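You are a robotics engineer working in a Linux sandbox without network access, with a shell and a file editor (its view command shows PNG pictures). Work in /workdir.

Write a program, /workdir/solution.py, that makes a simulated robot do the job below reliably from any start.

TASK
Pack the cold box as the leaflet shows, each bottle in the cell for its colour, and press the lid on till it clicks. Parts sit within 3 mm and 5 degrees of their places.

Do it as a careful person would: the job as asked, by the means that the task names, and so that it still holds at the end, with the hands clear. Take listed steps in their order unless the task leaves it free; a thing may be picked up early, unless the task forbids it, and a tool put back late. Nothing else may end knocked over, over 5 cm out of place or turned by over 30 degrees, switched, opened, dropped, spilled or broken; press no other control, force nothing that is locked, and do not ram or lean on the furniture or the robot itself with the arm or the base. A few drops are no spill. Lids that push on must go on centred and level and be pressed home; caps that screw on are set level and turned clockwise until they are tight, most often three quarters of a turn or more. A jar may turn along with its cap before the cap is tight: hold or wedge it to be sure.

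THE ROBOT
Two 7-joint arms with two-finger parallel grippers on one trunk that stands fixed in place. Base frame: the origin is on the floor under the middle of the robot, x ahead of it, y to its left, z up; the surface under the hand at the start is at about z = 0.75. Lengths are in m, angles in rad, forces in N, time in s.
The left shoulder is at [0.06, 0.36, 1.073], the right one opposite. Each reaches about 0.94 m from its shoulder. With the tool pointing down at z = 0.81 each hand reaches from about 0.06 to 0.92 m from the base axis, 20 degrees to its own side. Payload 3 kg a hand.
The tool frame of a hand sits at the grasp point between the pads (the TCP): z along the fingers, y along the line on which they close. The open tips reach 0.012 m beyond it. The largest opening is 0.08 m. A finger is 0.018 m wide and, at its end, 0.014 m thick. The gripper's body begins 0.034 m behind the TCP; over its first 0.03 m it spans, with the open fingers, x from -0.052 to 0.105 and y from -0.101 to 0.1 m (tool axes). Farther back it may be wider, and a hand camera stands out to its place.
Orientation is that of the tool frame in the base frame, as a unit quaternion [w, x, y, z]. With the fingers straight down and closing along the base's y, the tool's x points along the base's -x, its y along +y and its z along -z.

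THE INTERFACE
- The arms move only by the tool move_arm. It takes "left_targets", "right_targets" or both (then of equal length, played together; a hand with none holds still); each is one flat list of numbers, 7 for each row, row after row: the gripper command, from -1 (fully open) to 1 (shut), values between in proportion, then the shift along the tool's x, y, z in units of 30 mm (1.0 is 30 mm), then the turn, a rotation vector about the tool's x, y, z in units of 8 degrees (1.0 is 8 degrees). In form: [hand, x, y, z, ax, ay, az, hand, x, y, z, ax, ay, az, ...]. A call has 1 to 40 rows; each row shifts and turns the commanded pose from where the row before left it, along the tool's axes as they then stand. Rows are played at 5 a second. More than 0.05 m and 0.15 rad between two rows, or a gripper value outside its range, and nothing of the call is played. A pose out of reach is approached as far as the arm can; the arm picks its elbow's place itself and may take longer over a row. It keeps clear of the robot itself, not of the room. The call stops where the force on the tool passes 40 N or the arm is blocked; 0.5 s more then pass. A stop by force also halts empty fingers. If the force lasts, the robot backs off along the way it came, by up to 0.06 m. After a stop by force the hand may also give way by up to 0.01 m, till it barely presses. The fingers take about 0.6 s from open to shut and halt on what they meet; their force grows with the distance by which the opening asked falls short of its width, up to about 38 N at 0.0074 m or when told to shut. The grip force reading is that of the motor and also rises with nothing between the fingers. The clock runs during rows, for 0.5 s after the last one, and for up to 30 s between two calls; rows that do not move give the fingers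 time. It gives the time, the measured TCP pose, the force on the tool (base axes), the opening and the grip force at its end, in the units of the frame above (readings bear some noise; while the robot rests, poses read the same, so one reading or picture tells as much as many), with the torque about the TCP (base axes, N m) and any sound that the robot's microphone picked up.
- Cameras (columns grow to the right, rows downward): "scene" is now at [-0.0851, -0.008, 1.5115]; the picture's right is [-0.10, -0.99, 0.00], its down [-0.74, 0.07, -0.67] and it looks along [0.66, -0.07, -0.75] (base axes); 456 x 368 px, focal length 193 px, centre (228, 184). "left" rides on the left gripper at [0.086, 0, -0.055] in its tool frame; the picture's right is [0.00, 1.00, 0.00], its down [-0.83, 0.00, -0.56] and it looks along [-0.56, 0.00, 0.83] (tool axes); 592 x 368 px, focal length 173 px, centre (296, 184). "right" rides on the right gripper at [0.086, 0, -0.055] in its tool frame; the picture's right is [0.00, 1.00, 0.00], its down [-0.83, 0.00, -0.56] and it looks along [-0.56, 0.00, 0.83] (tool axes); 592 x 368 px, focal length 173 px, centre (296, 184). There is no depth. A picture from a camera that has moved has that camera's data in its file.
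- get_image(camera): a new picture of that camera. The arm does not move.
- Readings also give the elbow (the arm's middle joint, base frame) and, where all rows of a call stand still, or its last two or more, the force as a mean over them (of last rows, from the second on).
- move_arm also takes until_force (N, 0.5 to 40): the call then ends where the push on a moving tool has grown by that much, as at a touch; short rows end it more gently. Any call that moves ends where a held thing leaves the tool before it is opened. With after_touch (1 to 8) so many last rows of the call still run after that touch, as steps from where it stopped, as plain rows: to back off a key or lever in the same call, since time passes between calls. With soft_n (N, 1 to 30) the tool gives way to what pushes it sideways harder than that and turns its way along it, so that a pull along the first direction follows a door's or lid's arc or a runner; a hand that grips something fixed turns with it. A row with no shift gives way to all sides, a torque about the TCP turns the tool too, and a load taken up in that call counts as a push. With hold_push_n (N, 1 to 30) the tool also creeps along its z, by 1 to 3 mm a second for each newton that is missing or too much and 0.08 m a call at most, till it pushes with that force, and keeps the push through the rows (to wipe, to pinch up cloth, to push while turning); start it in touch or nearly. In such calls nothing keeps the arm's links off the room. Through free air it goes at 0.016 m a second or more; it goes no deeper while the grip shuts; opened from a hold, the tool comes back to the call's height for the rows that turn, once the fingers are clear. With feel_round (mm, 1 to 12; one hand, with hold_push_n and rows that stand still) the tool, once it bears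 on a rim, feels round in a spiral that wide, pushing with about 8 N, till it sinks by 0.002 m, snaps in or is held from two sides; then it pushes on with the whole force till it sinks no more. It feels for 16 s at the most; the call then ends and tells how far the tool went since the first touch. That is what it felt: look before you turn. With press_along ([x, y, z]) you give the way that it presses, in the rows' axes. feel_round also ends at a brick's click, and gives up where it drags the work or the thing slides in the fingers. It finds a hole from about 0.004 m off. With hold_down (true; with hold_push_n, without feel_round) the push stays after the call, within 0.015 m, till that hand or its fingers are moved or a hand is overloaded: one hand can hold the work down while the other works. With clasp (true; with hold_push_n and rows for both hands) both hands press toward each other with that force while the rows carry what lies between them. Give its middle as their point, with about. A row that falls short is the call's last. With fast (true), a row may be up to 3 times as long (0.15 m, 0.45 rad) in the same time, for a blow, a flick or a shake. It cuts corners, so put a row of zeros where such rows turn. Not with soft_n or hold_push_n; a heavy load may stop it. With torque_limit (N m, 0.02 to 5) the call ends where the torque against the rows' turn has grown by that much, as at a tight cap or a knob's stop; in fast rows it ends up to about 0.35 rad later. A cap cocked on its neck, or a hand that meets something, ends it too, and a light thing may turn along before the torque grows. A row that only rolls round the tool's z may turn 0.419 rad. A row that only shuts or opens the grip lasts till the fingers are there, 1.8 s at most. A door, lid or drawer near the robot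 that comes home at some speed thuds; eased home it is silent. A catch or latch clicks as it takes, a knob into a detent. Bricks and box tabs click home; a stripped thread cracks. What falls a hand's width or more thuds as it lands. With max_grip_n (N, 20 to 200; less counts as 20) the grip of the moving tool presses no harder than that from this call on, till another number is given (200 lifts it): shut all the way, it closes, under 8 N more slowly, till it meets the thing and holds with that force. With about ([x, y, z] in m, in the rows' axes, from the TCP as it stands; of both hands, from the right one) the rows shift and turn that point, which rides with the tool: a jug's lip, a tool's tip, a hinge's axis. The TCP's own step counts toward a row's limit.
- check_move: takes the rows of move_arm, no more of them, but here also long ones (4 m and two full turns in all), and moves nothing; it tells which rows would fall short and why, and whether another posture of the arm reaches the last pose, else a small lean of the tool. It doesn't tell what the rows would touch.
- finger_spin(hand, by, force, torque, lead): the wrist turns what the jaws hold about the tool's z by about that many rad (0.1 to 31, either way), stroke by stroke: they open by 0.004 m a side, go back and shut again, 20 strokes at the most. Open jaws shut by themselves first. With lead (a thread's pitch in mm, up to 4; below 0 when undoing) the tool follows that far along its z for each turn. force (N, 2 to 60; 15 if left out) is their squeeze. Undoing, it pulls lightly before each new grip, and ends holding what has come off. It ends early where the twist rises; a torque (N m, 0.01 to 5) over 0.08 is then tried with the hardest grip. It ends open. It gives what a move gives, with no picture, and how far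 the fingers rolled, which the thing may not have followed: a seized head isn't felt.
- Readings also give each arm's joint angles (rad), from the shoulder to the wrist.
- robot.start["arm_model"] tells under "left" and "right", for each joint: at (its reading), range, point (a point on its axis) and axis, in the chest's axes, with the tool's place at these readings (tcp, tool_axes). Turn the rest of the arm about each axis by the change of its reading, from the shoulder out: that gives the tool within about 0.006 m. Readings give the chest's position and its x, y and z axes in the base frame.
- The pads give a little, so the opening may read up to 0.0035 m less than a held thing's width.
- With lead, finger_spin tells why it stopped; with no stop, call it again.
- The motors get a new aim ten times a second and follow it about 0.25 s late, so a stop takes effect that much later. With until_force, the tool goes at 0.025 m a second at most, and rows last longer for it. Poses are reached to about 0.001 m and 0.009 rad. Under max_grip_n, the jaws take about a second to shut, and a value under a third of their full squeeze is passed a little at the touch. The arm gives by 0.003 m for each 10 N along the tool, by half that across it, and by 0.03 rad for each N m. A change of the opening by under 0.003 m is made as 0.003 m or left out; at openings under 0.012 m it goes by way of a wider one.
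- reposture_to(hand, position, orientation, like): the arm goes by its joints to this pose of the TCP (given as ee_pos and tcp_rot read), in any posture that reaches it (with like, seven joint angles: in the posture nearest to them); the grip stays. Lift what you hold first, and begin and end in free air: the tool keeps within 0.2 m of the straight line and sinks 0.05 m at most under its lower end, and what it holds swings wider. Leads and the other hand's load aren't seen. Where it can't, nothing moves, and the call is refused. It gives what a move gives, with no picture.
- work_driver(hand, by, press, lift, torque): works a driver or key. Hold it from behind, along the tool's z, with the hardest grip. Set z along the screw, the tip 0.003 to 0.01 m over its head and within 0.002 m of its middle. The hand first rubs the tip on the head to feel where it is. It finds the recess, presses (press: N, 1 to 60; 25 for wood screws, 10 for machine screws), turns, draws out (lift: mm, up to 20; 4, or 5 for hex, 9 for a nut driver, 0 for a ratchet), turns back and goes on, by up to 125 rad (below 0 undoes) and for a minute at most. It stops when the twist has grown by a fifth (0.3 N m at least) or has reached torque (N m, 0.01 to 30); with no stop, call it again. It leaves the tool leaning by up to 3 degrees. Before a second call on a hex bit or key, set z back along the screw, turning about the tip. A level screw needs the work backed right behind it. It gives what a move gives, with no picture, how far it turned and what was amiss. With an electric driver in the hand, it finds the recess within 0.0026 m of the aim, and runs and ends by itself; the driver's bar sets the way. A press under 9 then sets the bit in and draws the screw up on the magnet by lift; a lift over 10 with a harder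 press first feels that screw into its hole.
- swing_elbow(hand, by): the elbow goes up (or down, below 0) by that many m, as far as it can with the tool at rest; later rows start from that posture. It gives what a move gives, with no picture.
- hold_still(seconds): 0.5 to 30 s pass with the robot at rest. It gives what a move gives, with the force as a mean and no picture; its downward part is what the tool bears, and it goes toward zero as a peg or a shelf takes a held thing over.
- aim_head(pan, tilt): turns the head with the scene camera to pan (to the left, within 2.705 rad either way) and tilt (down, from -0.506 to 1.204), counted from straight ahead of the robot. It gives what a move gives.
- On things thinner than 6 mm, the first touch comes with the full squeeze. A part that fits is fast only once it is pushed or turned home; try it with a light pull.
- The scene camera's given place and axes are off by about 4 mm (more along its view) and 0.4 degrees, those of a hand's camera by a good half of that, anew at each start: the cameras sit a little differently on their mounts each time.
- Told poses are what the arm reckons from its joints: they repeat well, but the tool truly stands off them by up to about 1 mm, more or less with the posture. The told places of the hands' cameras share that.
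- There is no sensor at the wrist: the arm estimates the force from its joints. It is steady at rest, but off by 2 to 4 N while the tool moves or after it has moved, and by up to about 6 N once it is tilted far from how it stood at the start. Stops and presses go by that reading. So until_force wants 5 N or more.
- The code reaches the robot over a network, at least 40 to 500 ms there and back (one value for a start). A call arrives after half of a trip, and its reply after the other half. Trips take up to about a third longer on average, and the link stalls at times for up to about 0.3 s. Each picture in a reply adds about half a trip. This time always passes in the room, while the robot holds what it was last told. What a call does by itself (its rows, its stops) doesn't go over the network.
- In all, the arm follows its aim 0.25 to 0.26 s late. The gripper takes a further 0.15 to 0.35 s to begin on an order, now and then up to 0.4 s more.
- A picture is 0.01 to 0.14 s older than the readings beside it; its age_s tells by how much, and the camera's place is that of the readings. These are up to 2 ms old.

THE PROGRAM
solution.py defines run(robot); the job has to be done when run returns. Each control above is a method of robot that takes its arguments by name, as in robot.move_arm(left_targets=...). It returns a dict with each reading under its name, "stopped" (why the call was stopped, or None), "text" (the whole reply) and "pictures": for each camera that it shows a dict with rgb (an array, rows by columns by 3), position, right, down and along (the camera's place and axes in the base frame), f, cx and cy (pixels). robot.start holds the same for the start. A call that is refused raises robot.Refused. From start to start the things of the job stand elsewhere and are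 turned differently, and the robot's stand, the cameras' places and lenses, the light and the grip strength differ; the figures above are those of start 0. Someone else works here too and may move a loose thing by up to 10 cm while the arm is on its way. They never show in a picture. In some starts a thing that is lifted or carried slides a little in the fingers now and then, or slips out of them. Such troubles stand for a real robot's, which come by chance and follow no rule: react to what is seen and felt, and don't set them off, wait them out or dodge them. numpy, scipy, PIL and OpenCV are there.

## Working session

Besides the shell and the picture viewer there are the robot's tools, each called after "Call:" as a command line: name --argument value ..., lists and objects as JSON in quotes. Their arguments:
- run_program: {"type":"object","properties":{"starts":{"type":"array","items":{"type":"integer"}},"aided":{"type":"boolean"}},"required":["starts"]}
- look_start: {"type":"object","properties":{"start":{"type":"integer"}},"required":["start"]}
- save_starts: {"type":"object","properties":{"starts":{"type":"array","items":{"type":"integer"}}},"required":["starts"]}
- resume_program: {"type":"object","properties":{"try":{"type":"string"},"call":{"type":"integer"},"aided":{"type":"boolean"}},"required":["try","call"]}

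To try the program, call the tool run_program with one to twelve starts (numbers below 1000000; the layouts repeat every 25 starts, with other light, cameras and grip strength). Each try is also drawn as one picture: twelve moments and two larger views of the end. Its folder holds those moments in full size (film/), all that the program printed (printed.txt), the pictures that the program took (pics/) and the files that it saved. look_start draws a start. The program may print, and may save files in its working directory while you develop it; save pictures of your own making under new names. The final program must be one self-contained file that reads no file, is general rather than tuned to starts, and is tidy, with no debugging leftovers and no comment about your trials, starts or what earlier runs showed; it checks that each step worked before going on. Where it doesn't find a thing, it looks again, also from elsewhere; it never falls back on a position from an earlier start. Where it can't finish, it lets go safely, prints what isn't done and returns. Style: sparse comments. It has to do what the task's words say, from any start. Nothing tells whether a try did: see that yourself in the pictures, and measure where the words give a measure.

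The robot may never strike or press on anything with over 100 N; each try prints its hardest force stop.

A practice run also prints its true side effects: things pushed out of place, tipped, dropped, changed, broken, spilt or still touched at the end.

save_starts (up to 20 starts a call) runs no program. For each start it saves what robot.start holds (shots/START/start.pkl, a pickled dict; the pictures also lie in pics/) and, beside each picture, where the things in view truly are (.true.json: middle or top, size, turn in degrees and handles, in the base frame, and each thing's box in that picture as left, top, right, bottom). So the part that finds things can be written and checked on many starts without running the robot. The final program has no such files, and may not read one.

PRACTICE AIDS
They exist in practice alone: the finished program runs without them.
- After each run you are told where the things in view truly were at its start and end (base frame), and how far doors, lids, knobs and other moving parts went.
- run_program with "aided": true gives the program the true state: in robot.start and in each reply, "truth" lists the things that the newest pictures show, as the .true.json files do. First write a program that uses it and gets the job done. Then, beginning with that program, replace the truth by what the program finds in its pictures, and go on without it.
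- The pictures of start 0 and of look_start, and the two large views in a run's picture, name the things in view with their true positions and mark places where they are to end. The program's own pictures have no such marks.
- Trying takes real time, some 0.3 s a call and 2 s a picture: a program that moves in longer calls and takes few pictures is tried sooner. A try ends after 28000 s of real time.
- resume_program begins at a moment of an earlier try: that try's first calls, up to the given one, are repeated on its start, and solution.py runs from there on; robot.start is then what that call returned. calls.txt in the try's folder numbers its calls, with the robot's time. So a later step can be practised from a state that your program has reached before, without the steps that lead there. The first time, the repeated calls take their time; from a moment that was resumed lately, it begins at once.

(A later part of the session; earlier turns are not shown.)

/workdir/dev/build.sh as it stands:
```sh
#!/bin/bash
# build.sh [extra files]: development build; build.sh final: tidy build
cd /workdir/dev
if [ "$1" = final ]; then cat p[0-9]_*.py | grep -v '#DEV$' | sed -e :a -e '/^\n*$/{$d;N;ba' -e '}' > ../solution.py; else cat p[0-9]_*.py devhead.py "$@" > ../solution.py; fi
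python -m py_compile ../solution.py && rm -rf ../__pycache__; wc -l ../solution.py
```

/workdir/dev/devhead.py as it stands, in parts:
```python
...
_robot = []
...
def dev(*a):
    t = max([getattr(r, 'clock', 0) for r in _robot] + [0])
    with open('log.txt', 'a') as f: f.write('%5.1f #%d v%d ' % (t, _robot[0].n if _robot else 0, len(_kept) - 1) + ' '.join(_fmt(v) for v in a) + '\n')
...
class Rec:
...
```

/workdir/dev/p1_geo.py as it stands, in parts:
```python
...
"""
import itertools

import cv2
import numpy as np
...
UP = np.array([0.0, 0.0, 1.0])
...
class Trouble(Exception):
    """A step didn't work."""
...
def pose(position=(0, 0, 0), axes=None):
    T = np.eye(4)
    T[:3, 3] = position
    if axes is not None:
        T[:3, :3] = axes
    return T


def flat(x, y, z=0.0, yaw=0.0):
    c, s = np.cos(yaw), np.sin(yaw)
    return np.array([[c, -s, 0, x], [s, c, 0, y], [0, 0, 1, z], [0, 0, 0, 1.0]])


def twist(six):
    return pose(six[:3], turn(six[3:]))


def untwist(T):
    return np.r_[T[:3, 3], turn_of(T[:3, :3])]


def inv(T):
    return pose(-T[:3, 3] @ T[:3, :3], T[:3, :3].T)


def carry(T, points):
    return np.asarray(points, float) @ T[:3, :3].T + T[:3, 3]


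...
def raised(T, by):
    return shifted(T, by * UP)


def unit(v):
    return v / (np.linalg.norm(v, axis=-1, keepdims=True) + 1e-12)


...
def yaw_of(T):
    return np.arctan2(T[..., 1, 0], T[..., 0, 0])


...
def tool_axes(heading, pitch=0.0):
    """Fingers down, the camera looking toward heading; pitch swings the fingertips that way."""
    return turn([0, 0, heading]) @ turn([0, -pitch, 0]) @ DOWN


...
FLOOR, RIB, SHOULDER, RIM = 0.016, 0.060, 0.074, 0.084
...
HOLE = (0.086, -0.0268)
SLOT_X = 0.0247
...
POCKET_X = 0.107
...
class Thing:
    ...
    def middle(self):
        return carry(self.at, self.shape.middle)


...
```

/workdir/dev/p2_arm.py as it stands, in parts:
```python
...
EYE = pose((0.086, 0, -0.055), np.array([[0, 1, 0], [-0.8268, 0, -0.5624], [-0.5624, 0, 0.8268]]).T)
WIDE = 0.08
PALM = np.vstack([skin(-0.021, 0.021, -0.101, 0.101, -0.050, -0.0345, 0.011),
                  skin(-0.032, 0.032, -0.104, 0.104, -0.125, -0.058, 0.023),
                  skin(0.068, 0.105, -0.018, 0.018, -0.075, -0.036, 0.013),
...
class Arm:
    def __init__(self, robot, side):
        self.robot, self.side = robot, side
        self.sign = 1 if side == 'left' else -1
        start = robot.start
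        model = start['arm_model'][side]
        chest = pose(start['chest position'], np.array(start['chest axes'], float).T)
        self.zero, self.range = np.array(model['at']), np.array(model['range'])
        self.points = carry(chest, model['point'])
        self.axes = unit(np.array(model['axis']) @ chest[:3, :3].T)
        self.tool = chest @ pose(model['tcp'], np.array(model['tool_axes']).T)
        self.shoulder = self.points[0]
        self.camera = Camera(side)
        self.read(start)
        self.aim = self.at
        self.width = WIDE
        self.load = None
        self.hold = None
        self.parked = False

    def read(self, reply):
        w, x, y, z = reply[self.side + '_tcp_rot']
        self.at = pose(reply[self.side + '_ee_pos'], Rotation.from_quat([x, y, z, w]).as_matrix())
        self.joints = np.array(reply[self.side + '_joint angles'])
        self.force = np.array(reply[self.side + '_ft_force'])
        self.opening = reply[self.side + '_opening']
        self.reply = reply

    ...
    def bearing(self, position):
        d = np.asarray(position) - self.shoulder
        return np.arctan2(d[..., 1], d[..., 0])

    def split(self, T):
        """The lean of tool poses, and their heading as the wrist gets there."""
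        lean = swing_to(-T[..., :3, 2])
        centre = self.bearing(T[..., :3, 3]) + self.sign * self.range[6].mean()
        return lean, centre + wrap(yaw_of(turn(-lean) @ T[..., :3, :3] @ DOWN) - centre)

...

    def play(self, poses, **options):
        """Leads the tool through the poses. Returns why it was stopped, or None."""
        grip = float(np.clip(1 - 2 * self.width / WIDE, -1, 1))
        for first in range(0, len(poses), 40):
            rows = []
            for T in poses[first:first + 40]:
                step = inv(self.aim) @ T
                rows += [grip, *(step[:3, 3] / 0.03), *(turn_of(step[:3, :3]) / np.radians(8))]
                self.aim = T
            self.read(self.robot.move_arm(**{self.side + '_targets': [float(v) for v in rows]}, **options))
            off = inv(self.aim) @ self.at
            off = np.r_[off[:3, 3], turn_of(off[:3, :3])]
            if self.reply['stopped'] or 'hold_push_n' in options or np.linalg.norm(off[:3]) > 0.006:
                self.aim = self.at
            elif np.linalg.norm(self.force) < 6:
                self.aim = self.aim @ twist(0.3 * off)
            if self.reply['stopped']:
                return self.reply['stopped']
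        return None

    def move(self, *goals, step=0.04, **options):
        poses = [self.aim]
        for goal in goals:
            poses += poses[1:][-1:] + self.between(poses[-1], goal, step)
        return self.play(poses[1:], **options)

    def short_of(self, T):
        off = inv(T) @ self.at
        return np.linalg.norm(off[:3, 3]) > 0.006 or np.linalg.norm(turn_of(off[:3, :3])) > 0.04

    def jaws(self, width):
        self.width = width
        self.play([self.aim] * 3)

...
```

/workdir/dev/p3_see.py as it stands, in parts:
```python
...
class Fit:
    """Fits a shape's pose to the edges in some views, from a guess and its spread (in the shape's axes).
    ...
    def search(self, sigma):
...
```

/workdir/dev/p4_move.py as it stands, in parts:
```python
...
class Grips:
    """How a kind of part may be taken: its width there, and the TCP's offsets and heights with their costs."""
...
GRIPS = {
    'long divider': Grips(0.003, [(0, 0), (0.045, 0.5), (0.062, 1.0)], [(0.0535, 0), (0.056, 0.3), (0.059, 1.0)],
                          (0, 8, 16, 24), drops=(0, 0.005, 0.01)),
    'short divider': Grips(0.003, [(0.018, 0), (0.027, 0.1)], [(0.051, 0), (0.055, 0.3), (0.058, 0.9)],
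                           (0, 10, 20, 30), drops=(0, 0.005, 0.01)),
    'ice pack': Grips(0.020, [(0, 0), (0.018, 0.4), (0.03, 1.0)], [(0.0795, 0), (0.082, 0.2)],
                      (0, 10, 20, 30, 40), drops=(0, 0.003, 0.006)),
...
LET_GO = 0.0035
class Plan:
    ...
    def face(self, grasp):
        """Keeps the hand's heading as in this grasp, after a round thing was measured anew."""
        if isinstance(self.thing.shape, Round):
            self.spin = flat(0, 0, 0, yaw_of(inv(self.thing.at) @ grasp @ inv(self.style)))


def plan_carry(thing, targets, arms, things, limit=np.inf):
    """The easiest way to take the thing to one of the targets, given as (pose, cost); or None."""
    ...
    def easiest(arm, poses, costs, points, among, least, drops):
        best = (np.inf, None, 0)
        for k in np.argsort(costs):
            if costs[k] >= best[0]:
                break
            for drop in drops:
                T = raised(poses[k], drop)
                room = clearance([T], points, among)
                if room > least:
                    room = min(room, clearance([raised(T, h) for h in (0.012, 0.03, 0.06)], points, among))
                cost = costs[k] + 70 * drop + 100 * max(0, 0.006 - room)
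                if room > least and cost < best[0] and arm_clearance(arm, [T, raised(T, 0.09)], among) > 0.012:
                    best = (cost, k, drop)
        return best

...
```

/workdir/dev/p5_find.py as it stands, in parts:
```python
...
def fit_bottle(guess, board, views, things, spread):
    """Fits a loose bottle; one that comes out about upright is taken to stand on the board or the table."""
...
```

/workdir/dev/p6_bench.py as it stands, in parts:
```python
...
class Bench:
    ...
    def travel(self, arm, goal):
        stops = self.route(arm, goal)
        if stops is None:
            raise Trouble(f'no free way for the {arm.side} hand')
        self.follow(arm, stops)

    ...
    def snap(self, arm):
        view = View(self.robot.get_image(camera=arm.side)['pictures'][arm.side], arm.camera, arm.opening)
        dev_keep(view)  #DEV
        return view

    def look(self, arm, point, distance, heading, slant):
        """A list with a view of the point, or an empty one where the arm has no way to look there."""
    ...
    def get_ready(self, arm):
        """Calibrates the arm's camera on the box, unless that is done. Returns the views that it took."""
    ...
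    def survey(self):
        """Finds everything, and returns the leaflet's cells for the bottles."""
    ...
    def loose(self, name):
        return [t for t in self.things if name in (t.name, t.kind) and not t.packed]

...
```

View /workdir/v/a.png

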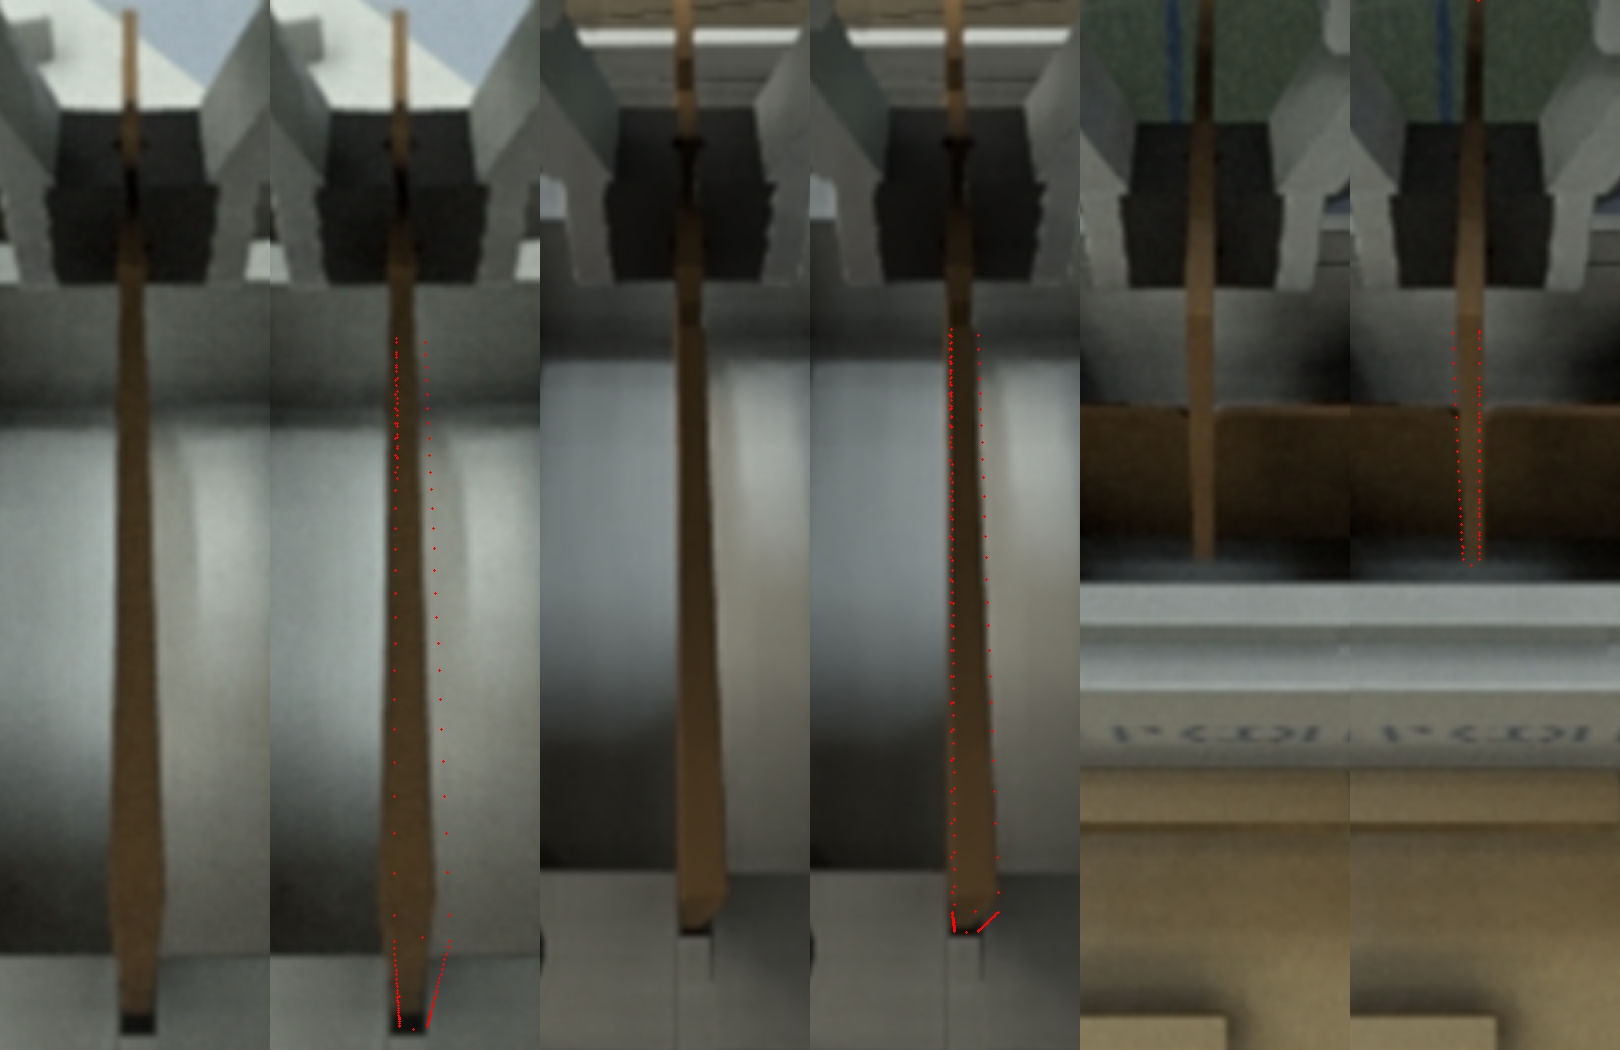

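```bash
cd /workdir/dev; python - <<'E'
import re
s=open('p2_arm.py').read()
a=s.index('    def play(self'); b=s.index('    def move(self')
s=s[:a]+'''    def play(self, poses, **options):
        """Leads the tool through the poses. Returns why it was stopped, or None."""
        grip = float(np.clip(1 - 2 * self.width / WIDE, -1, 1))
        for first in range(0, len(poses), 40):
            way = [self.aim, *poses[first:first + 40]]
            steps = [untwist(inv(A) @ B) / ROW_UNITS for A, B in zip(way, way[1:])]
            rows = [float(v) for step in steps for v in (grip, *step)]
            self.read(self.robot.move_arm(**{self.side + '_targets': rows}, **options))
            stopped = self.reply['stopped']
            self.track(way, stopped or '')
            if stopped:
                return stopped
        return None

    def track(self, way, stopped):
        """Keeps account of the commanded pose, about which the measured one scatters."""
        row = re.search(r"row (\\d+).*on the row's line", stopped)
        off = untwist(inv(way[-1]) @ self.at)
        if row:
            A, B = way[int(row[1]) - 1:][:2]
            line = B[:3, 3] - A[:3, 3]
            share = np.clip(line @ (self.at[:3, 3] - A[:3, 3]) / (line @ line + 1e-12), 0, 1)
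            self.aim, self.samples = A @ twist(share * untwist(inv(A) @ B)), 2
        elif stopped or np.linalg.norm(off[:3]) > 0.006:
            self.aim, self.samples = self.at, 1
        elif np.linalg.norm(self.force) > 6 or np.allclose(way[0], way[-1]):
            self.aim = way[-1]
        else:
            dev_off(self, way[-1], off)  #DEV
            self.samples = min(self.samples + 1, 6)
            self.aim = way[-1] @ twist(off / self.samples)

'''+s[b:]
s=s.replace("        self.aim = self.at\n        self.width","        self.aim, self.samples = self.at, 1\n        self.width")
s=s.replace("WIDE = 0.08\n","WIDE = 0.08\nROW_UNITS = np.repeat([0.03, np.radians(8)], 3)\n")
open('p2_arm.py','w').write(s)
s=open('p1_geo.py').read(); s=s.replace("import itertools\n","import itertools\nimport re\n"); open('p1_geo.py','w').write(s)
s=open('p4_move.py').read()
a=s.index("    'long divider': Grips"); b=s.index("    'ice pack': Grips")
s=s[:a]+'''    'long divider': Grips(0.003, [(0, 0), (0.045, 1.5)], [(0.052, 0), (0.055, 0.3), (0.058, 1.0)],
                          (0, 8, 16, 24), drops=(0.028,)),
    'short divider': Grips(0.003, [(0, 0), (0.018, 0.8), (0.027, 1.2)], [(0.052, 0), (0.055, 0.3), (0.058, 1.0)],
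                           (0, 10, 20, 30), drops=(0.019,)),
'''+s[b:]
s=s.replace("cost = costs[k] + 70 * drop +","cost = costs[k] + 70 * (drop - drops[0]) +")
open('p4_move.py','w').write(s)
E
cat >> devhead.py <<'E'
def dev_off(arm, goal, off):
    d = goal[:3, 3] - arm.shoulder; r = unit(d * (1, 1, 0)); F = np.array([r, np.cross(UP, r), UP]) @ goal[:3, :3]
    with open('off.txt', 'a') as f: f.write('%s %d %d %.3f %.3f ' % (arm.side[0], _robot[0].n, arm.samples, np.hypot(*d[:2]), goal[2, 3]) + ' '.join('%.2f' % (v * 1e3) for v in np.r_[F @ off[:3], F @ off[3:]]) + '\n')
E
cat > p7_hand.py <<'E'
# ---------------------------------------------------------------- handling

class Fitting:
    """How a part goes in: the heights over its place where it gets tight, and how far to sway it there."""

    def __init__(self, spots, sway):
        self.spots, self.sway = spots, np.array(sway)


FITTINGS = {'long divider': Fitting((0.044,), (0.0013, 0.001)),
            'short divider': Fitting((0.068, 0.055, 0.028), (0.0013, 0.0007)),
            'ice pack': Fitting((0.067, 0.043), (0.0012, 0.0012)), 'logger': Fitting((0.044,), (0.0012, 0.0012)),
            'bottle': Fitting((0.066,), (0.0005, 0.0005)), 'lid': Fitting((0.018, 0.010), (0.002, 0.002))}
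HOVER = 0.055


def descent(T, *legs):
    """Poses straight down from T; each leg is a distance and the length of its rows."""
    depths = [0.0]
    for distance, step in legs:
        if distance > 0:
            depths += list(depths[-1] + np.linspace(0, distance, int(np.ceil(distance / step)) + 1)[1:])
    return [raised(T, -d) for d in depths[1:]]


def threading(start, end, spots, sway, pace):
    """Offsets from a part's place that lead it down from start to end, slowly and swaying at the tight spots."""
    offsets, height, count = [], start, 0
    while height > end:
        depth = min((spot - height for spot in spots if spot - height > -0.0015), default=np.inf)
        ahead = max((spot + 0.001 for spot in spots if spot + 0.001 < height - 1e-6), default=end + 0.004)
        step = pace if depth < 0.005 else np.clip(height - ahead, 0.0015 if ahead < height - 0.0015 else 0.0008, 0.004)
        height, count = max(end, height - step), count + 1
        size = np.interp(depth, (0, 0.0012, 0.004, 0.005), (0, 1, 1, 0))
        offsets.append((*(size * sway * np.sin(2 * np.pi * count / np.array([13, 7.5]))), height))
    return offsets


class Handler(Bench):
    """Picks things up, carries them and puts them in."""

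    def refit(self, thing, views):
        """Measures a resting thing anew."""
        others = self.others(thing)
        if thing.kind == 'bottle':
            return fit_bottle(thing.at, self.board, views, others, 0.002)
        if thing.kind == 'lid':
            return Fit(thing.shape, thing.at, (0.003, 0.003, 0.001, 0.01, 0.01, 0.02), views, others)
        return Fit(thing.shape, thing.at, (0.002, 0.0015, 0.0007, 0.02, 0.01, 0.012), views, others)

    def side_view(self, arm, thing, slant):
        headings = yaw_of(thing.at) + np.array([0.5, -0.5]) * np.pi
        heading = headings[np.cos(headings - arm.bearing(thing.middle())).argmax()]
        return self.look(arm, thing.middle(), 0.17, heading, slant)

    def pick(self, plan):
        arm, thing, grips = plan.arm, plan.thing, GRIPS[plan.thing.kind]
        self.get_ready(arm)
        arm.width = grips.width + 2 * grips.gape
        views = self.side_view(arm, thing, 0.7) if 'divider' in thing.kind else []
        self.travel(arm, raised(plan.grasp(), HOVER))
        before = plan.grasp()
        fit = self.refit(thing, views + [self.snap(arm)])
        dev('refit', thing.name, fit.match, fit.count, fit.moved * 1e3)  #DEV
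        if fit.match < 0.45:
            raise Trouble(f'the {thing.name} is not where it was')
        thing.at = fit.at
        plan.face(before)
        grasp = plan.grasp()
        arm.move(raised(grasp, 0.022))
        if arm.play(descent(raised(grasp, 0.022), (0.022, 0.005)), until_force=8):
            arm.move(raised(arm.at, HOVER))
            raise Trouble(f'the fingers met something at the {thing.name}')
        thing.at = thing.at @ plan.spin
        arm.jaws(0)
        local = inv(thing.at) @ arm.at
        arm.hold = inv(pose(local[:3, 3] * (1, 0, 1), tool_axes(0, np.arctan2(local[0, 2], -local[2, 2]))))
        plan.hold = arm.hold
        dev('shut', arm.opening * 1e3, arm.reply[arm.side + '_finger_force'], local[:3, 3] * 1e3)  #DEV
        if not (0.01 if thing.kind == 'lid' else grips.width - 0.005) < arm.opening < grips.width + 0.003:
            arm.jaws(grips.width + 2 * grips.gape)
            arm.move(raised(arm.at, HOVER))
            raise Trouble(f'the fingers missed the {thing.name}')
        arm.load = thing
        stopped = arm.play([raised(arm.aim, h) for h in (0.005, 0.015, 0.03, 0.05)])
        if stopped:
            raise Trouble(f'the {thing.name} did not come up ({stopped})')

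    def gauge(self, plan):
        """Measures how the load sits in the fingers, and the box with it, in one picture."""
        arm, thing = plan.arm, plan.thing
        view = self.snap(arm)
        along = 0 if 'divider' in thing.kind else 1
        spread = (0.0005 * along, 0.0007, 0.0005 * along, 0.005, 0.004 * along, 0.005)
        fit = Fit(thing.shape, view.tool @ plan.hold, spread, [view], jitter=0)
        thing.at, arm.hold = fit.at, inv(view.tool) @ fit.at
        box = Fit(self.box.shape, self.box.at, (0.0015, 0.0015, 0.001, 0.003, 0.003, 0.005), [view], self.others(self.box), 0)
        dev('gauge', fit.match, fit.count, fit.moved * 1e3, 'box', box.match, box.count, box.moved * 1e3, arm.opening * 1e3)  #DEV
        if box.match > 0.5 and box.count > 80:
            self.box.at = box.at

    def insert(self, plan, cell):
        """Puts the load into its cell, given in the box frame."""
        arm, thing, fitting = plan.arm, plan.thing, FITTINGS[plan.thing.kind]

        def tool(x, y, height):
            return self.box.at @ cell @ pose((x, y, height)) @ inv(arm.hold)

        def height():
            return (inv(self.box.at @ cell) @ arm.at @ arm.hold)[2, 3]

        top = fitting.spots[0] + 0.006
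        self.travel(arm, tool(0, 0, top + 0.008))
        self.gauge(plan)
        arm.move(tool(0, 0, top))
        self.gauge(plan)
        dev_tru(self, thing, cell)  #DEV
        end = plan.drop or -0.002
        for pace, wider in ((0.0002, 1), (0.00012, 1.3), (0.0001, 1.8), (0.0001, 2.4)):
            arm.move(tool(0, 0, top))
            arm.play([tool(*o) for o in threading(top, end, fitting.spots, wider * fitting.sway, pace)], until_force=6)
            dev('down', (inv(self.box.at @ cell) @ arm.at @ arm.hold)[:3, 3] * 1e3, arm.force, arm.reply['stopped'] is not None)  #DEV
            if height() < max(plan.drop + 0.003, fitting.spots[-1] - 0.007 if 'divider' in thing.kind else 0):
                break
            self.snap(arm); dev_tru(self, thing, cell)  #DEV
            top = min(top, height() + 0.005)
        else:
            raise Trouble(f'the {thing.name} does not go in')
        if thing.kind == 'lid':  #DEV
            arm.play(descent(arm.aim, (0.014, 0.001)), until_force=35); dev('press', height() * 1e3, arm.force, arm.reply['text'][-300:])  #DEV
        if 'divider' in thing.kind: self.snap(arm); dev_tru(self, thing, cell)  #DEV
        arm.jaws(max(0.012, GRIPS[thing.kind].width + 2 * LET_GO))
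        arm.load, thing.at, thing.packed = None, self.box.at @ cell, True
        arm.play([raised(arm.aim, h) for h in (0.006, 0.015, 0.03, 0.055)])
        views = [self.snap(arm)] + (self.side_view(arm, thing, 0.5) if 'divider' in thing.kind else [])
        fit = Fit(thing.shape, thing.at, (0.001, 0.001, 0.006, 0.02, 0.04, 0.01), views, self.others(thing))
        dev('check', thing.name, fit.match, fit.count, fit.moved * 1e3, fit.doubt * 1e3); dev_tru(self, thing, cell)  #DEV

    def pack(self, name, cells):
        plan = None
        for thing in self.loose(name):
            plan = plan_carry(thing, [(self.box.at @ c, 0) for c in cells], self.arms, self.things,
                              plan.cost if plan else np.inf) or plan
        if plan is None:
            raise Trouble(f'no grip on the {name}')
        dev('PLAN', name, plan.arm.side, plan.style[:3, 3] * 1e3, np.degrees(np.arctan2(plan.style[0, 2], -plan.style[2, 2])), plan.drop, plan.cost)  #DEV
        cell = inv(self.box.at) @ plan.target
        self.pick(plan)
        self.insert(plan, cell)
        return min(cells, key=lambda c: np.linalg.norm(c[:3, 3] - cell[:3, 3]))


E
cat >> devhead.py <<'E'
def dev_tru(b, thing, cell):
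    T = _robot[0].last_pic.get('truth') or []
    T = T['things'] if isinstance(T, dict) else T
    box = [t for t in T if t['name'] == 'cold box']
    B = flat(*box[0]['centre'][:2], 0.759, np.radians(box[0]['yaw'])) if box else b.box.at
    c = [(carry(inv(B @ cell), t['centre']) - (0, 0, t['size'][2] / 2), t) for t in T if thing.kind.split()[0] in t['name'] and t['name'] != 'cold box']
    if c:
        p, t = min(c, key=lambda o: np.linalg.norm(o[0][:2]))
        dev('   true', p * 1e3, 'tilt', t['tilt'], 'span %.0f' % ((t['foot_top_z'][1] - t['foot_top_z'][0] - t['size'][2]) * 1e3), 'boxerr', untwist(inv(B) @ b.box.at) * 1e3)
E
cat > e5.py <<'E'
def run(robot):
    import traceback
    robot = Rec(robot); b = Handler(robot); robot.bench = b
    try:
        cells = b.survey()
        b.pack('long divider', [flat(0, 0, FLOOR)])
        for x in (-1, 1): b.pack('short divider', [flat(x * SLOT_X, 0, FLOOR, np.pi / 2)])
        for x in (-1, 1): b.pack('ice pack', [flat(x * POCKET_X, 0, FLOOR, np.pi / 2)])
        b.pack('logger', [flat(*HOLE, FLOOR)])
        b.pack('lid', [flat(0, 0, SHOULDER)])
    except Exception:
        dev(traceback.format_exc()[-400:])
E
./build.sh e5.py; cat > t6.py <<'E'
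from lab import *
for k,f in FITTINGS.items():
    o=np.array(threading(f.spots[0]+.006,GRIPS[k].drops[0] or -.002,f.spots,f.sway,.0002)); print(k,len(o),(o[:,2]*1e3).round(1).tolist() if k in('short divider','bottle') else '')
E
python t6.py; python t1.py 7 10 11 12 3 1| cut -c1-250
```

```text
1555 ../solution.py
long divider 41 
short divider 107 [70.0, 69.0, 68.8, 68.6, 68.4, 68.2, 68.0, 67.8, 67.6, 67.4, 67.2, 67.0, 66.8, 66.6, 66.4, 66.2, 66.0, 65.8, 65.6, 65.4, 65.2, 65.0, 64.8, 64.6, 64.4, 64.2, 64.0, 63.8, 63.6, 63.4, 63.2, 63.0, 59.0, 56.0, 55.8, 55.6, 55.4, 55.2, 55.0, 54.8, 54.6, 54.4, 54.2, 54.0, 53.8, 53.6, 53.4, 53.2, 53.0, 52.8, 52.6, 52.4, 52.2, 52.0, 51.8, 51.6, 51.4, 51.2, 51.0, 50.8, 50.6, 50.4, 50.2, 50.0, 49.8, 45.8, 41.8, 37.8, 33.8, 29.8, 29.0, 28.8, 28.6, 28.4, 28.2, 28.0, 27.8, 27.6, 27.4, 27.2, 27.0, 26.8, 26.6, 26.4, 26.2, 26.0, 25.8, 25.6, 25.4, 25.2, 25.0, 24.8, 24.6, 24.4, 24.2, 24.0, 23.8, 23.6, 23.4, 23.2, 23.0, 22.8, 22.0, 21.2, 20.4, 19.6, 19.0]
ice pack 82 
logger 48 
bottle 52 [68.0, 67.0, 66.8, 66.6, 66.4, 66.2, 66.0, 65.8, 65.6, 65.4, 65.2, 65.0, 64.8, 64.6, 64.4, 64.2, 64.0, 63.8, 63.6, 63.4, 63.2, 63.0, 62.8, 62.6, 62.4, 62.2, 62.0, 61.8, 61.6, 61.4, 61.2, 61.0, 57.0, 53.0, 49.0, 45.0, 41.0, 37.0, 33.0, 29.0, 25.0, 21.0, 17.0, 13.0, 9.0, 5.0, 2.0, 1.2, 0.4, -0.4, -1.2, -2.0]
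lid 70 
7 4s long :r x0 z52 l0 d28 c0.4 | short:r x0 z55 l0 d19 c0.4 | short:l x0 z55 l0 d19 c0.4 | ice p:l x0 z80 l10 d6 c0.9 | ice p:l x0 z80 l0 d6 c0.5 | logge:r x3 z85 l0 d0 c0.4 | pink :r x0 z86 l12 d0 c0.2 | yello:r x0 z86 l0 d0 c0.0 | green:r x0 z86 l
10 5s long :r x0 z55 l0 d28 c0.4 | short:l x0 z52 l-10 d19 c0.4 | short:r x0 z52 l0 d19 c0.3 | ice p:l x0 z80 l0 d6 c0.5 | ice p:l x0 z80 l0 d6 c0.5 | logge:r x3 z85 l0 d0 c0.4 | pink :l x0 z86 l12 d0 c0.2 | yello:l x0 z86 l0 d0 c0.0 | green:r x0 z86
11 4s long :r x0 z55 l8 d28 c0.8 | short:l x0 z52 l10 d19 c0.4 | short:r x0 z55 l0 d19 c0.4 | ice p:l x0 z82 l20 d6 c1.3 | ice p:l x0 z80 l0 d6 c0.5 | logge:r x3 z85 l0 d0 c0.4 | pink :l x0 z86 l24 d0 c0.5 | yello:r x0 z86 l12 d0 c0.2 | green:r x0 z8
12 4s long :l x0 z52 l0 d28 c0.4 | short:l x0 z52 l0 d19 c0.3 | short:l x0 z55 l0 d19 c0.3 | ice p:l x0 z80 l0 d6 c0.5 | ice p:l x0 z80 l0 d6 c0.5 | logge:r x3 z85 l0 d0 c0.4 | pink :l x0 z86 l0 d0 c0.0 | yello:l x0 z86 l0 d0 c0.0 | green:l x0 z86 l0
3 4s long :l x0 z55 l0 d28 c0.4 | short:l x0 z55 l0 d19 c0.3 | short:l x0 z55 l0 d19 c0.3 | ice p:l x0 z80 l0 d6 c0.7 | ice p:l x0 z80 l0 d6 c0.5 | logge:r x3 z85 l0 d0 c0.4 | pink :l x0 z86 l12 d0 c0.2 | yello:l x0 z86 l0 d0 c0.0 | green:r x0 z86 l0
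1 5s long :l x0 z55 l0 d28 c1.1 | short:l x0 z52 l-10 d19 c0.7 | short:NONE | ice p:l x0 z80 l-10 d6 c0.7 | ice p:l x0 z80 l-10 d6 c0.8 | logge:l x0 z85 l-12 d0 c0.8 | pink :l x0 z86 l0 d0 c0.0 | yello:l x0 z86 l0 d0 c0.0 | green:l x0 z86 l0 d0 c0.0 
```

```bash
cd /workdir/dev; python - <<'E'
s=open('p7_hand.py').read()
a=s.index('def threading'); b=s.index('class Handler')
s=s[:a]+'''def threading(start, end, spots, sway):
    """Legs of offsets from a part's place that lead it down from start to end, swaying at the tight spots."""
    def straight(high, low, step):
        return [(0, 0, h) for h in np.linspace(high, low, int(np.ceil((high - low) / step)) + 1)[1:] if high > low]

    legs = []
    for spot in (s for s in spots if start > s > end):
        depths = np.linspace(-0.0008, 0.005, 31)
        sizes = np.interp(depths, (0, 0.0012, 0.004, 0.005), (0, 1, 1, 0))[:, None]
        waves = sizes * sway * np.sin(2 * np.pi * np.arange(len(depths))[:, None] / (13, 7.5))
        legs += [straight(start, spot + 0.001, 0.003), list(np.c_[waves, spot - depths])]
        start = spot - depths[-1]
    slow = min(start, end + 0.008)
    return legs + [straight(start, slow, 0.004) + straight(slow, end, 0.0016)]


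'''+s[b:]
s=s.replace('''        for pace, wider in ((0.0002, 1), (0.00012, 1.3), (0.0001, 1.8), (0.0001, 2.4)):
            arm.move(tool(0, 0, top))
            arm.play([tool(*o) for o in threading(top, end, fitting.spots, wider * fitting.sway, pace)], until_force=6)
''','''        for wider in (1, -1.3, 1.8, -2.4):
            arm.move(tool(0, 0, top))
            for leg in threading(top, end, fitting.spots, wider * fitting.sway):
                if arm.play([tool(*offset) for offset in leg], until_force=6):
                    break
''')
open('p7_hand.py','w').write(s)
s=open('p2_arm.py').read()
s=s.replace("self.track(way, stopped or '')","self.track(way, stopped or '', free=not options)").replace("def track(self, way, stopped):","def track(self, way, stopped, free):")
s=s.replace("elif np.linalg.norm(self.force) > 6 or np.allclose(way[0], way[-1]):","elif not free or np.allclose(way[0], way[-1]):")
open('p2_arm.py','w').write(s)
E
./build.sh e5.py
```

```text
1560 ../solution.py
```

Call:
run_program --starts '[3,7,10,11,12,14]' --aided true

```text
start 3: the program ran to its end; ended at 378 s after 179 calls; force stops 0; side effects: none; picture: runs/013_start3/film.png
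truly, at the start (base frame, m): long divider middle [0.672, 0.148, 0.787], turned -135.0 degrees; short divider middle [0.679, 0.233, 0.787], turned -135.0 degrees; short divider middle [0.587, 0.141, 0.787], turned -135.0 degrees; ice pack middle [0.469, -0.023, 0.802], turned -135.0 degrees; ice pack middle [0.412, -0.08, 0.802], turned -135.0 degrees; pink yoghurt bottle middle [0.638, -0.248, 0.795], turned -43.0 degrees; yellow yoghurt bottle middle [0.408, -0.178, 0.805], turned -59.0 degrees; green yoghurt bottle middle [0.571, -0.076, 0.805], turned -135.0 degrees; yellow yoghurt bottle middle [0.636, -0.142, 0.805], turned -9.0 degrees; green yoghurt bottle middle [0.432, -0.332, 0.796], turned 59.0 degrees; pink yoghurt bottle middle [0.348, -0.116, 0.805], turned -117.0 degrees; temperature logger middle [0.54, 0.033, 0.803], turned -135.0 degrees; cold box lid middle [0.937, 0.337, 0.795], turned 32.0 degrees; cold box leaflet middle [0.659, -0.373, 0.883], turned -135.0 degrees; packing board middle [0.695, 0.083, 0.767], turned -135.0 degrees; cold box middle [0.739, 0.039, 0.801], turned -135.0 degrees
truly, at the end (base frame, m): pink yoghurt bottle middle [0.638, -0.248, 0.795], turned -43.0 degrees; yellow yoghurt bottle middle [0.408, -0.178, 0.805], turned -59.0 degrees; green yoghurt bottle middle [0.571, -0.076, 0.805], turned -135.0 degrees; yellow yoghurt bottle middle [0.636, -0.142, 0.805], turned -9.0 degrees; green yoghurt bottle middle [0.432, -0.332, 0.796], turned 59.0 degrees; pink yoghurt bottle middle [0.348, -0.116, 0.805], turned -117.0 degrees; cold box lid middle [0.74, 0.038, 0.869], turned 45.0 degrees; cold box middle [0.74, 0.038, 0.801], turned -135.0 degrees; packing board middle [0.695, 0.083, 0.767], turned -135.0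 degrees; woven sack middle [1.023, -0.096, 1.122]; cold box leaflet middle [0.659, -0.373, 0.883], turned -135.0 degrees

start 7: the program ran to its end; ended at 376 s after 188 calls; force stops 0; side effects: cold lid is still touched; picture: runs/013_start7/film.png
truly, at the start (base frame, m): long divider middle [0.672, 0.077, 0.787], turned -135.0 degrees; short divider middle [0.679, 0.163, 0.787], turned -135.0 degrees; short divider middle [0.587, 0.071, 0.787], turned -135.0 degrees; ice pack middle [0.469, -0.094, 0.802], turned -135.0 degrees; ice pack middle [0.412, -0.151, 0.802], turned -135.0 degrees; pink yoghurt bottle middle [0.612, -0.278, 0.805], turned 122.0 degrees; yellow yoghurt bottle middle [0.587, -0.014, 0.805], turned 33.0 degrees; green yoghurt bottle middle [0.568, -0.122, 0.805], turned -29.0 degrees; yellow yoghurt bottle middle [0.46, -0.436, 0.796], turned -153.0 degrees; green yoghurt bottle middle [0.546, -0.317, 0.805], turned -102.0 degrees; pink yoghurt bottle middle [0.482, -0.012, 0.805], turned 46.0 degrees; temperature logger middle [0.54, -0.037, 0.803], turned -135.0 degrees; cold box lid middle [0.931, 0.252, 0.795], turned -20.0 degrees; cold box leaflet middle [0.67, -0.46, 0.883], turned -136.0 degrees; packing board middle [0.695, 0.012, 0.767], turned -135.0 degrees; cold box middle [0.739, -0.032, 0.801], turned -135.0 degrees
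truly, at the end (base frame, m): pink yoghurt bottle middle [0.612, -0.278, 0.805], turned 122.0 degrees; yellow yoghurt bottle middle [0.587, -0.014, 0.805], turned 33.0 degrees; green yoghurt bottle middle [0.568, -0.122, 0.805], turned -29.0 degrees; yellow yoghurt bottle middle [0.46, -0.436, 0.796], turned -153.0 degrees; green yoghurt bottle middle [0.546, -0.317, 0.805], turned -102.0 degrees; pink yoghurt bottle middle [0.482, -0.012, 0.805], turned 46.0 degrees; cold box lid middle [0.738, -0.033, 0.871], turned 45.0 degrees; cold box middle [0.738, -0.032, 0.801], turned -135.0 degrees; packing board middle [0.695, 0.012, 0.767], turned -135.0 degrees; woven sack middle [1.023, -0.167, 1.122]; cold box leaflet middle [0.67, -0.46, 0.883], turned -136.0 degrees

start 10: the program ran to its end; ended at 405 s after 186 calls; force stops 0; side effects: none; picture: runs/013_start10/film.png
truly, at the start (base frame, m): long divider middle [0.521, 0.18, 0.787], turned -90.0 degrees; short divider middle [0.465, 0.245, 0.787], turned -90.0 degrees; short divider middle [0.465, 0.115, 0.787], turned -90.0 degrees; ice pack middle [0.498, -0.085, 0.802], turned -90.0 degrees; ice pack middle [0.498, -0.165, 0.802], turned -90.0 degrees; pink yoghurt bottle middle [0.686, -0.125, 0.805], turned -90.0 degrees; yellow yoghurt bottle middle [0.455, -0.319, 0.771], turned -179.0 degrees; green yoghurt bottle middle [0.608, -0.05, 0.805], turned -90.0 degrees; yellow yoghurt bottle middle [0.686, -0.05, 0.805], turned -90.0 degrees; green yoghurt bottle middle [0.701, -0.33, 0.796], turned 42.0 degrees; pink yoghurt bottle middle [0.661, -0.209, 0.805], turned -179.0 degrees; temperature logger middle [0.508, 0.005, 0.803], turned -90.0 degrees; cold box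 lid middle [0.639, 0.458, 0.795], turned 104.0 degrees; cold box middle [0.645, 0.15, 0.801], turned -90.0 degrees; packing board middle [0.583, 0.15, 0.767], turned -90.0 degrees; cold box leaflet middle [0.861, -0.201, 0.883], turned -89.0 degrees
truly, at the end (base frame, m): pink yoghurt bottle middle [0.686, -0.125, 0.805], turned -90.0 degrees; yellow yoghurt bottle middle [0.455, -0.319, 0.771], turned -179.0 degrees; green yoghurt bottle middle [0.608, -0.05, 0.805], turned -90.0 degrees; yellow yoghurt bottle middle [0.686, -0.05, 0.805], turned -90.0 degrees; green yoghurt bottle middle [0.701, -0.33, 0.796], turned 42.0 degrees; pink yoghurt bottle middle [0.661, -0.209, 0.805], turned -179.0 degrees; cold box lid middle [0.646, 0.15, 0.869], turned 90.0 degrees; cold box middle [0.646, 0.15, 0.801], turned -90.0 degrees; packing board middle [0.583, 0.15, 0.767], turned -90.0 degrees; woven sack middle [0.942, 0.255, 1.122]; cold box leaflet middle [0.861, -0.201, 0.883], turned -89.0 degrees

start 11: the program ran to its end; ended at 324 s after 160 calls; force stops 0; side effects: none; picture: runs/013_start11/film.png
truly, at the start (base frame, m): long divider middle [0.708, 0.112, 0.787], turned -135.0 degrees; short divider middle [0.714, 0.198, 0.787], turned -135.0 degrees; short divider middle [0.622, 0.106, 0.787], turned -135.0 degrees; ice pack middle [0.504, -0.059, 0.802], turned -135.0 degrees; ice pack middle [0.448, -0.115, 0.802], turned -135.0 degrees; pink yoghurt bottle middle [0.605, -0.247, 0.805], turned -172.0 degrees; yellow yoghurt bottle middle [0.366, -0.137, 0.805], turned -17.0 degrees; green yoghurt bottle middle [0.6, -0.126, 0.805], turned -33.0 degrees; yellow yoghurt bottle middle [0.662, -0.167, 0.805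], turned -135.0 degrees; green yoghurt bottle middle [0.532, -0.353, 0.796], turned -70.0 degrees; pink yoghurt bottle middle [0.566, -0.18, 0.805], turned 130.0 degrees; temperature logger middle [0.575, -0.002, 0.803], turned -135.0 degrees; cold box lid middle [0.955, 0.274, 0.795], turned 66.0 degrees; cold box leaflet middle [0.694, -0.408, 0.883], turned -135.0 degrees; cold box middle [0.774, 0.004, 0.801], turned -135.0 degrees; packing board middle [0.73, 0.047, 0.767], turned -135.0 degrees
truly, at the end (base frame, m): long divider middle [0.775, 0.005, 0.803], turned -134.0 degrees; short divider middle [0.792, 0.022, 0.803], turned 136.0 degrees; short divider middle [0.758, -0.013, 0.803], turned 136.0 degrees; ice pack middle [0.7, -0.072, 0.818], turned -134.0 degrees; ice pack middle [0.849, 0.082, 0.818], turned 46.0 degrees; pink yoghurt bottle middle [0.605, -0.247, 0.805], turned -172.0 degrees; yellow yoghurt bottle middle [0.366, -0.137, 0.805], turned -17.0 degrees; green yoghurt bottle middle [0.6, -0.126, 0.805], turned -33.0 degrees; yellow yoghurt bottle middle [0.662, -0.167, 0.805], turned -135.0 degrees; green yoghurt bottle middle [0.532, -0.353, 0.796], turned -70.0 degrees; pink yoghurt bottle middle [0.566, -0.18, 0.805], turned 130.0 degrees; temperature logger middle [0.697, -0.039, 0.819], turned -120.0 degrees; cold box lid middle [0.955, 0.274, 0.795], turned 65.0 degrees; cold box middle [0.775, 0.004, 0.801], turned -134.0 degrees; packing board middle [0.73, 0.047, 0.767], turned -135.0 degrees; cold box leaflet middle [0.694, -0.408, 0.883], turned -135.0 degrees

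start 12: the program ran to its end; ended at 408 s after 185 calls; force stops 0; side effects: cold lid is still touched; picture: runs/013_start12/film.png
truly, at the start (base frame, m): long divider middle [0.672, 0.218, 0.787], turned -135.0 degrees; short divider middle [0.679, 0.304, 0.787], turned -135.0 degrees; short divider middle [0.587, 0.212, 0.787], turned -135.0 degrees; ice pack middle [0.469, 0.047, 0.802], turned -135.0 degrees; ice pack middle [0.412, -0.009, 0.802], turned -135.0 degrees; pink yoghurt bottle middle [0.601, -0.139, 0.805], turned 2.0 degrees; yellow yoghurt bottle middle [0.435, -0.117, 0.805], turned -62.0 degrees; green yoghurt bottle middle [0.525, -0.055, 0.805], turned -27.0 degrees; yellow yoghurt bottle middle [0.642, -0.062, 0.805], turned 12.0 degrees; green yoghurt bottle middle [0.515, -0.186, 0.805], turned -103.0 degrees; pink yoghurt bottle middle [0.353, -0.029, 0.805], turned 143.0 degrees; temperature logger middle [0.54, 0.104, 0.803], turned -135.0 degrees; cold box lid middle [0.909, 0.378, 0.795], turned -33.0 degrees; cold box leaflet middle [0.656, -0.3, 0.883], turned -135.0 degrees; packing board middle [0.695, 0.153, 0.767], turned -135.0 degrees; cold box middle [0.739, 0.11, 0.801], turned -135.0 degrees
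truly, at the end (base frame, m): pink yoghurt bottle middle [0.601, -0.139, 0.805], turned 2.0 degrees; yellow yoghurt bottle middle [0.435, -0.117, 0.805], turned -62.0 degrees; green yoghurt bottle middle [0.525, -0.055, 0.805], turned -27.0 degrees; yellow yoghurt bottle middle [0.642, -0.062, 0.805], turned 12.0 degrees; green yoghurt bottle middle [0.515, -0.186, 0.805], turned -103.0 degrees; pink yoghurt bottle middle [0.353, -0.029, 0.805], turned 143.0 degrees; cold box lid middle [0.738, 0.108, 0.873], turned 45.0 degrees; cold box middle [0.739, 0.109, 0.801], turned -135.0 degrees; packing board middle [0.695, 0.153, 0.767], turned -135.0 degrees; woven sack middle [1.023, -0.026, 1.122]; cold box leaflet middle [0.656, -0.3, 0.883], turned -135.0 degrees

start 14: the program ran to its end; ended at 248 s after 117 calls; force stops 0; side effects: cold ice0 is still touched; picture: runs/013_start14/film.png
truly, at the start (base frame, m): long divider middle [0.708, 0.042, 0.787], turned -135.0 degrees; short divider middle [0.714, 0.127, 0.787], turned -135.0 degrees; short divider middle [0.622, 0.035, 0.787], turned -135.0 degrees; ice pack middle [0.504, -0.129, 0.802], turned -135.0 degrees; ice pack middle [0.448, -0.186, 0.802], turned -135.0 degrees; pink yoghurt bottle middle [0.609, -0.291, 0.805], turned -135.0 degrees; yellow yoghurt bottle middle [0.389, -0.338, 0.771], turned -45.0 degrees; green yoghurt bottle middle [0.614, -0.17, 0.805], turned -99.0 degrees; yellow yoghurt bottle middle [0.682, -0.228, 0.805], turned -132.0 degrees; green yoghurt bottle middle [0.54, -0.37, 0.805], turned 138.0 degrees; pink yoghurt bottle middle [0.509, -0.253, 0.805], turned 126.0 degrees; temperature logger middle [0.575, -0.073, 0.803], turned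 -135.0 degrees; cold box lid middle [0.948, 0.177, 0.795], turned -12.0 degrees; cold box leaflet middle [0.724, -0.51, 0.883], turned -137.0 degrees; packing board middle [0.73, -0.023, 0.767], turned -135.0 degrees; cold box middle [0.774, -0.067, 0.801], turned -135.0 degrees
truly, at the end (base frame, m): long divider middle [0.774, -0.066, 0.803], turned -135.0 degrees; short divider middle [0.757, -0.084, 0.803], turned 135.0 degrees; short divider middle [0.791, -0.049, 0.803], turned 135.0 degrees; ice pack middle [0.504, -0.13, 0.863], turned -135.0 degrees; ice pack middle [0.448, -0.186, 0.802], turned -135.0 degrees; pink yoghurt bottle middle [0.609, -0.291, 0.805], turned -135.0 degrees; yellow yoghurt bottle middle [0.389, -0.338, 0.771], turned -45.0 degrees; green yoghurt bottle middle [0.614, -0.17, 0.805], turned -99.0 degrees; yellow yoghurt bottle middle [0.682, -0.228, 0.805], turned -132.0 degrees; green yoghurt bottle middle [0.54, -0.37, 0.805], turned 138.0 degrees; pink yoghurt bottle middle [0.509, -0.253, 0.805], turned 126.0 degrees; temperature logger middle [0.575, -0.073, 0.803], turned -135.0 degrees; cold box lid middle [0.948, 0.177, 0.795], turned -12.0 degrees; cold box middle [0.774, -0.067, 0.801], turned -135.0 degrees; packing board middle [0.73, -0.023, 0.767], turned -135.0 degrees; woven sack middle [1.058, -0.202, 1.122]
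```

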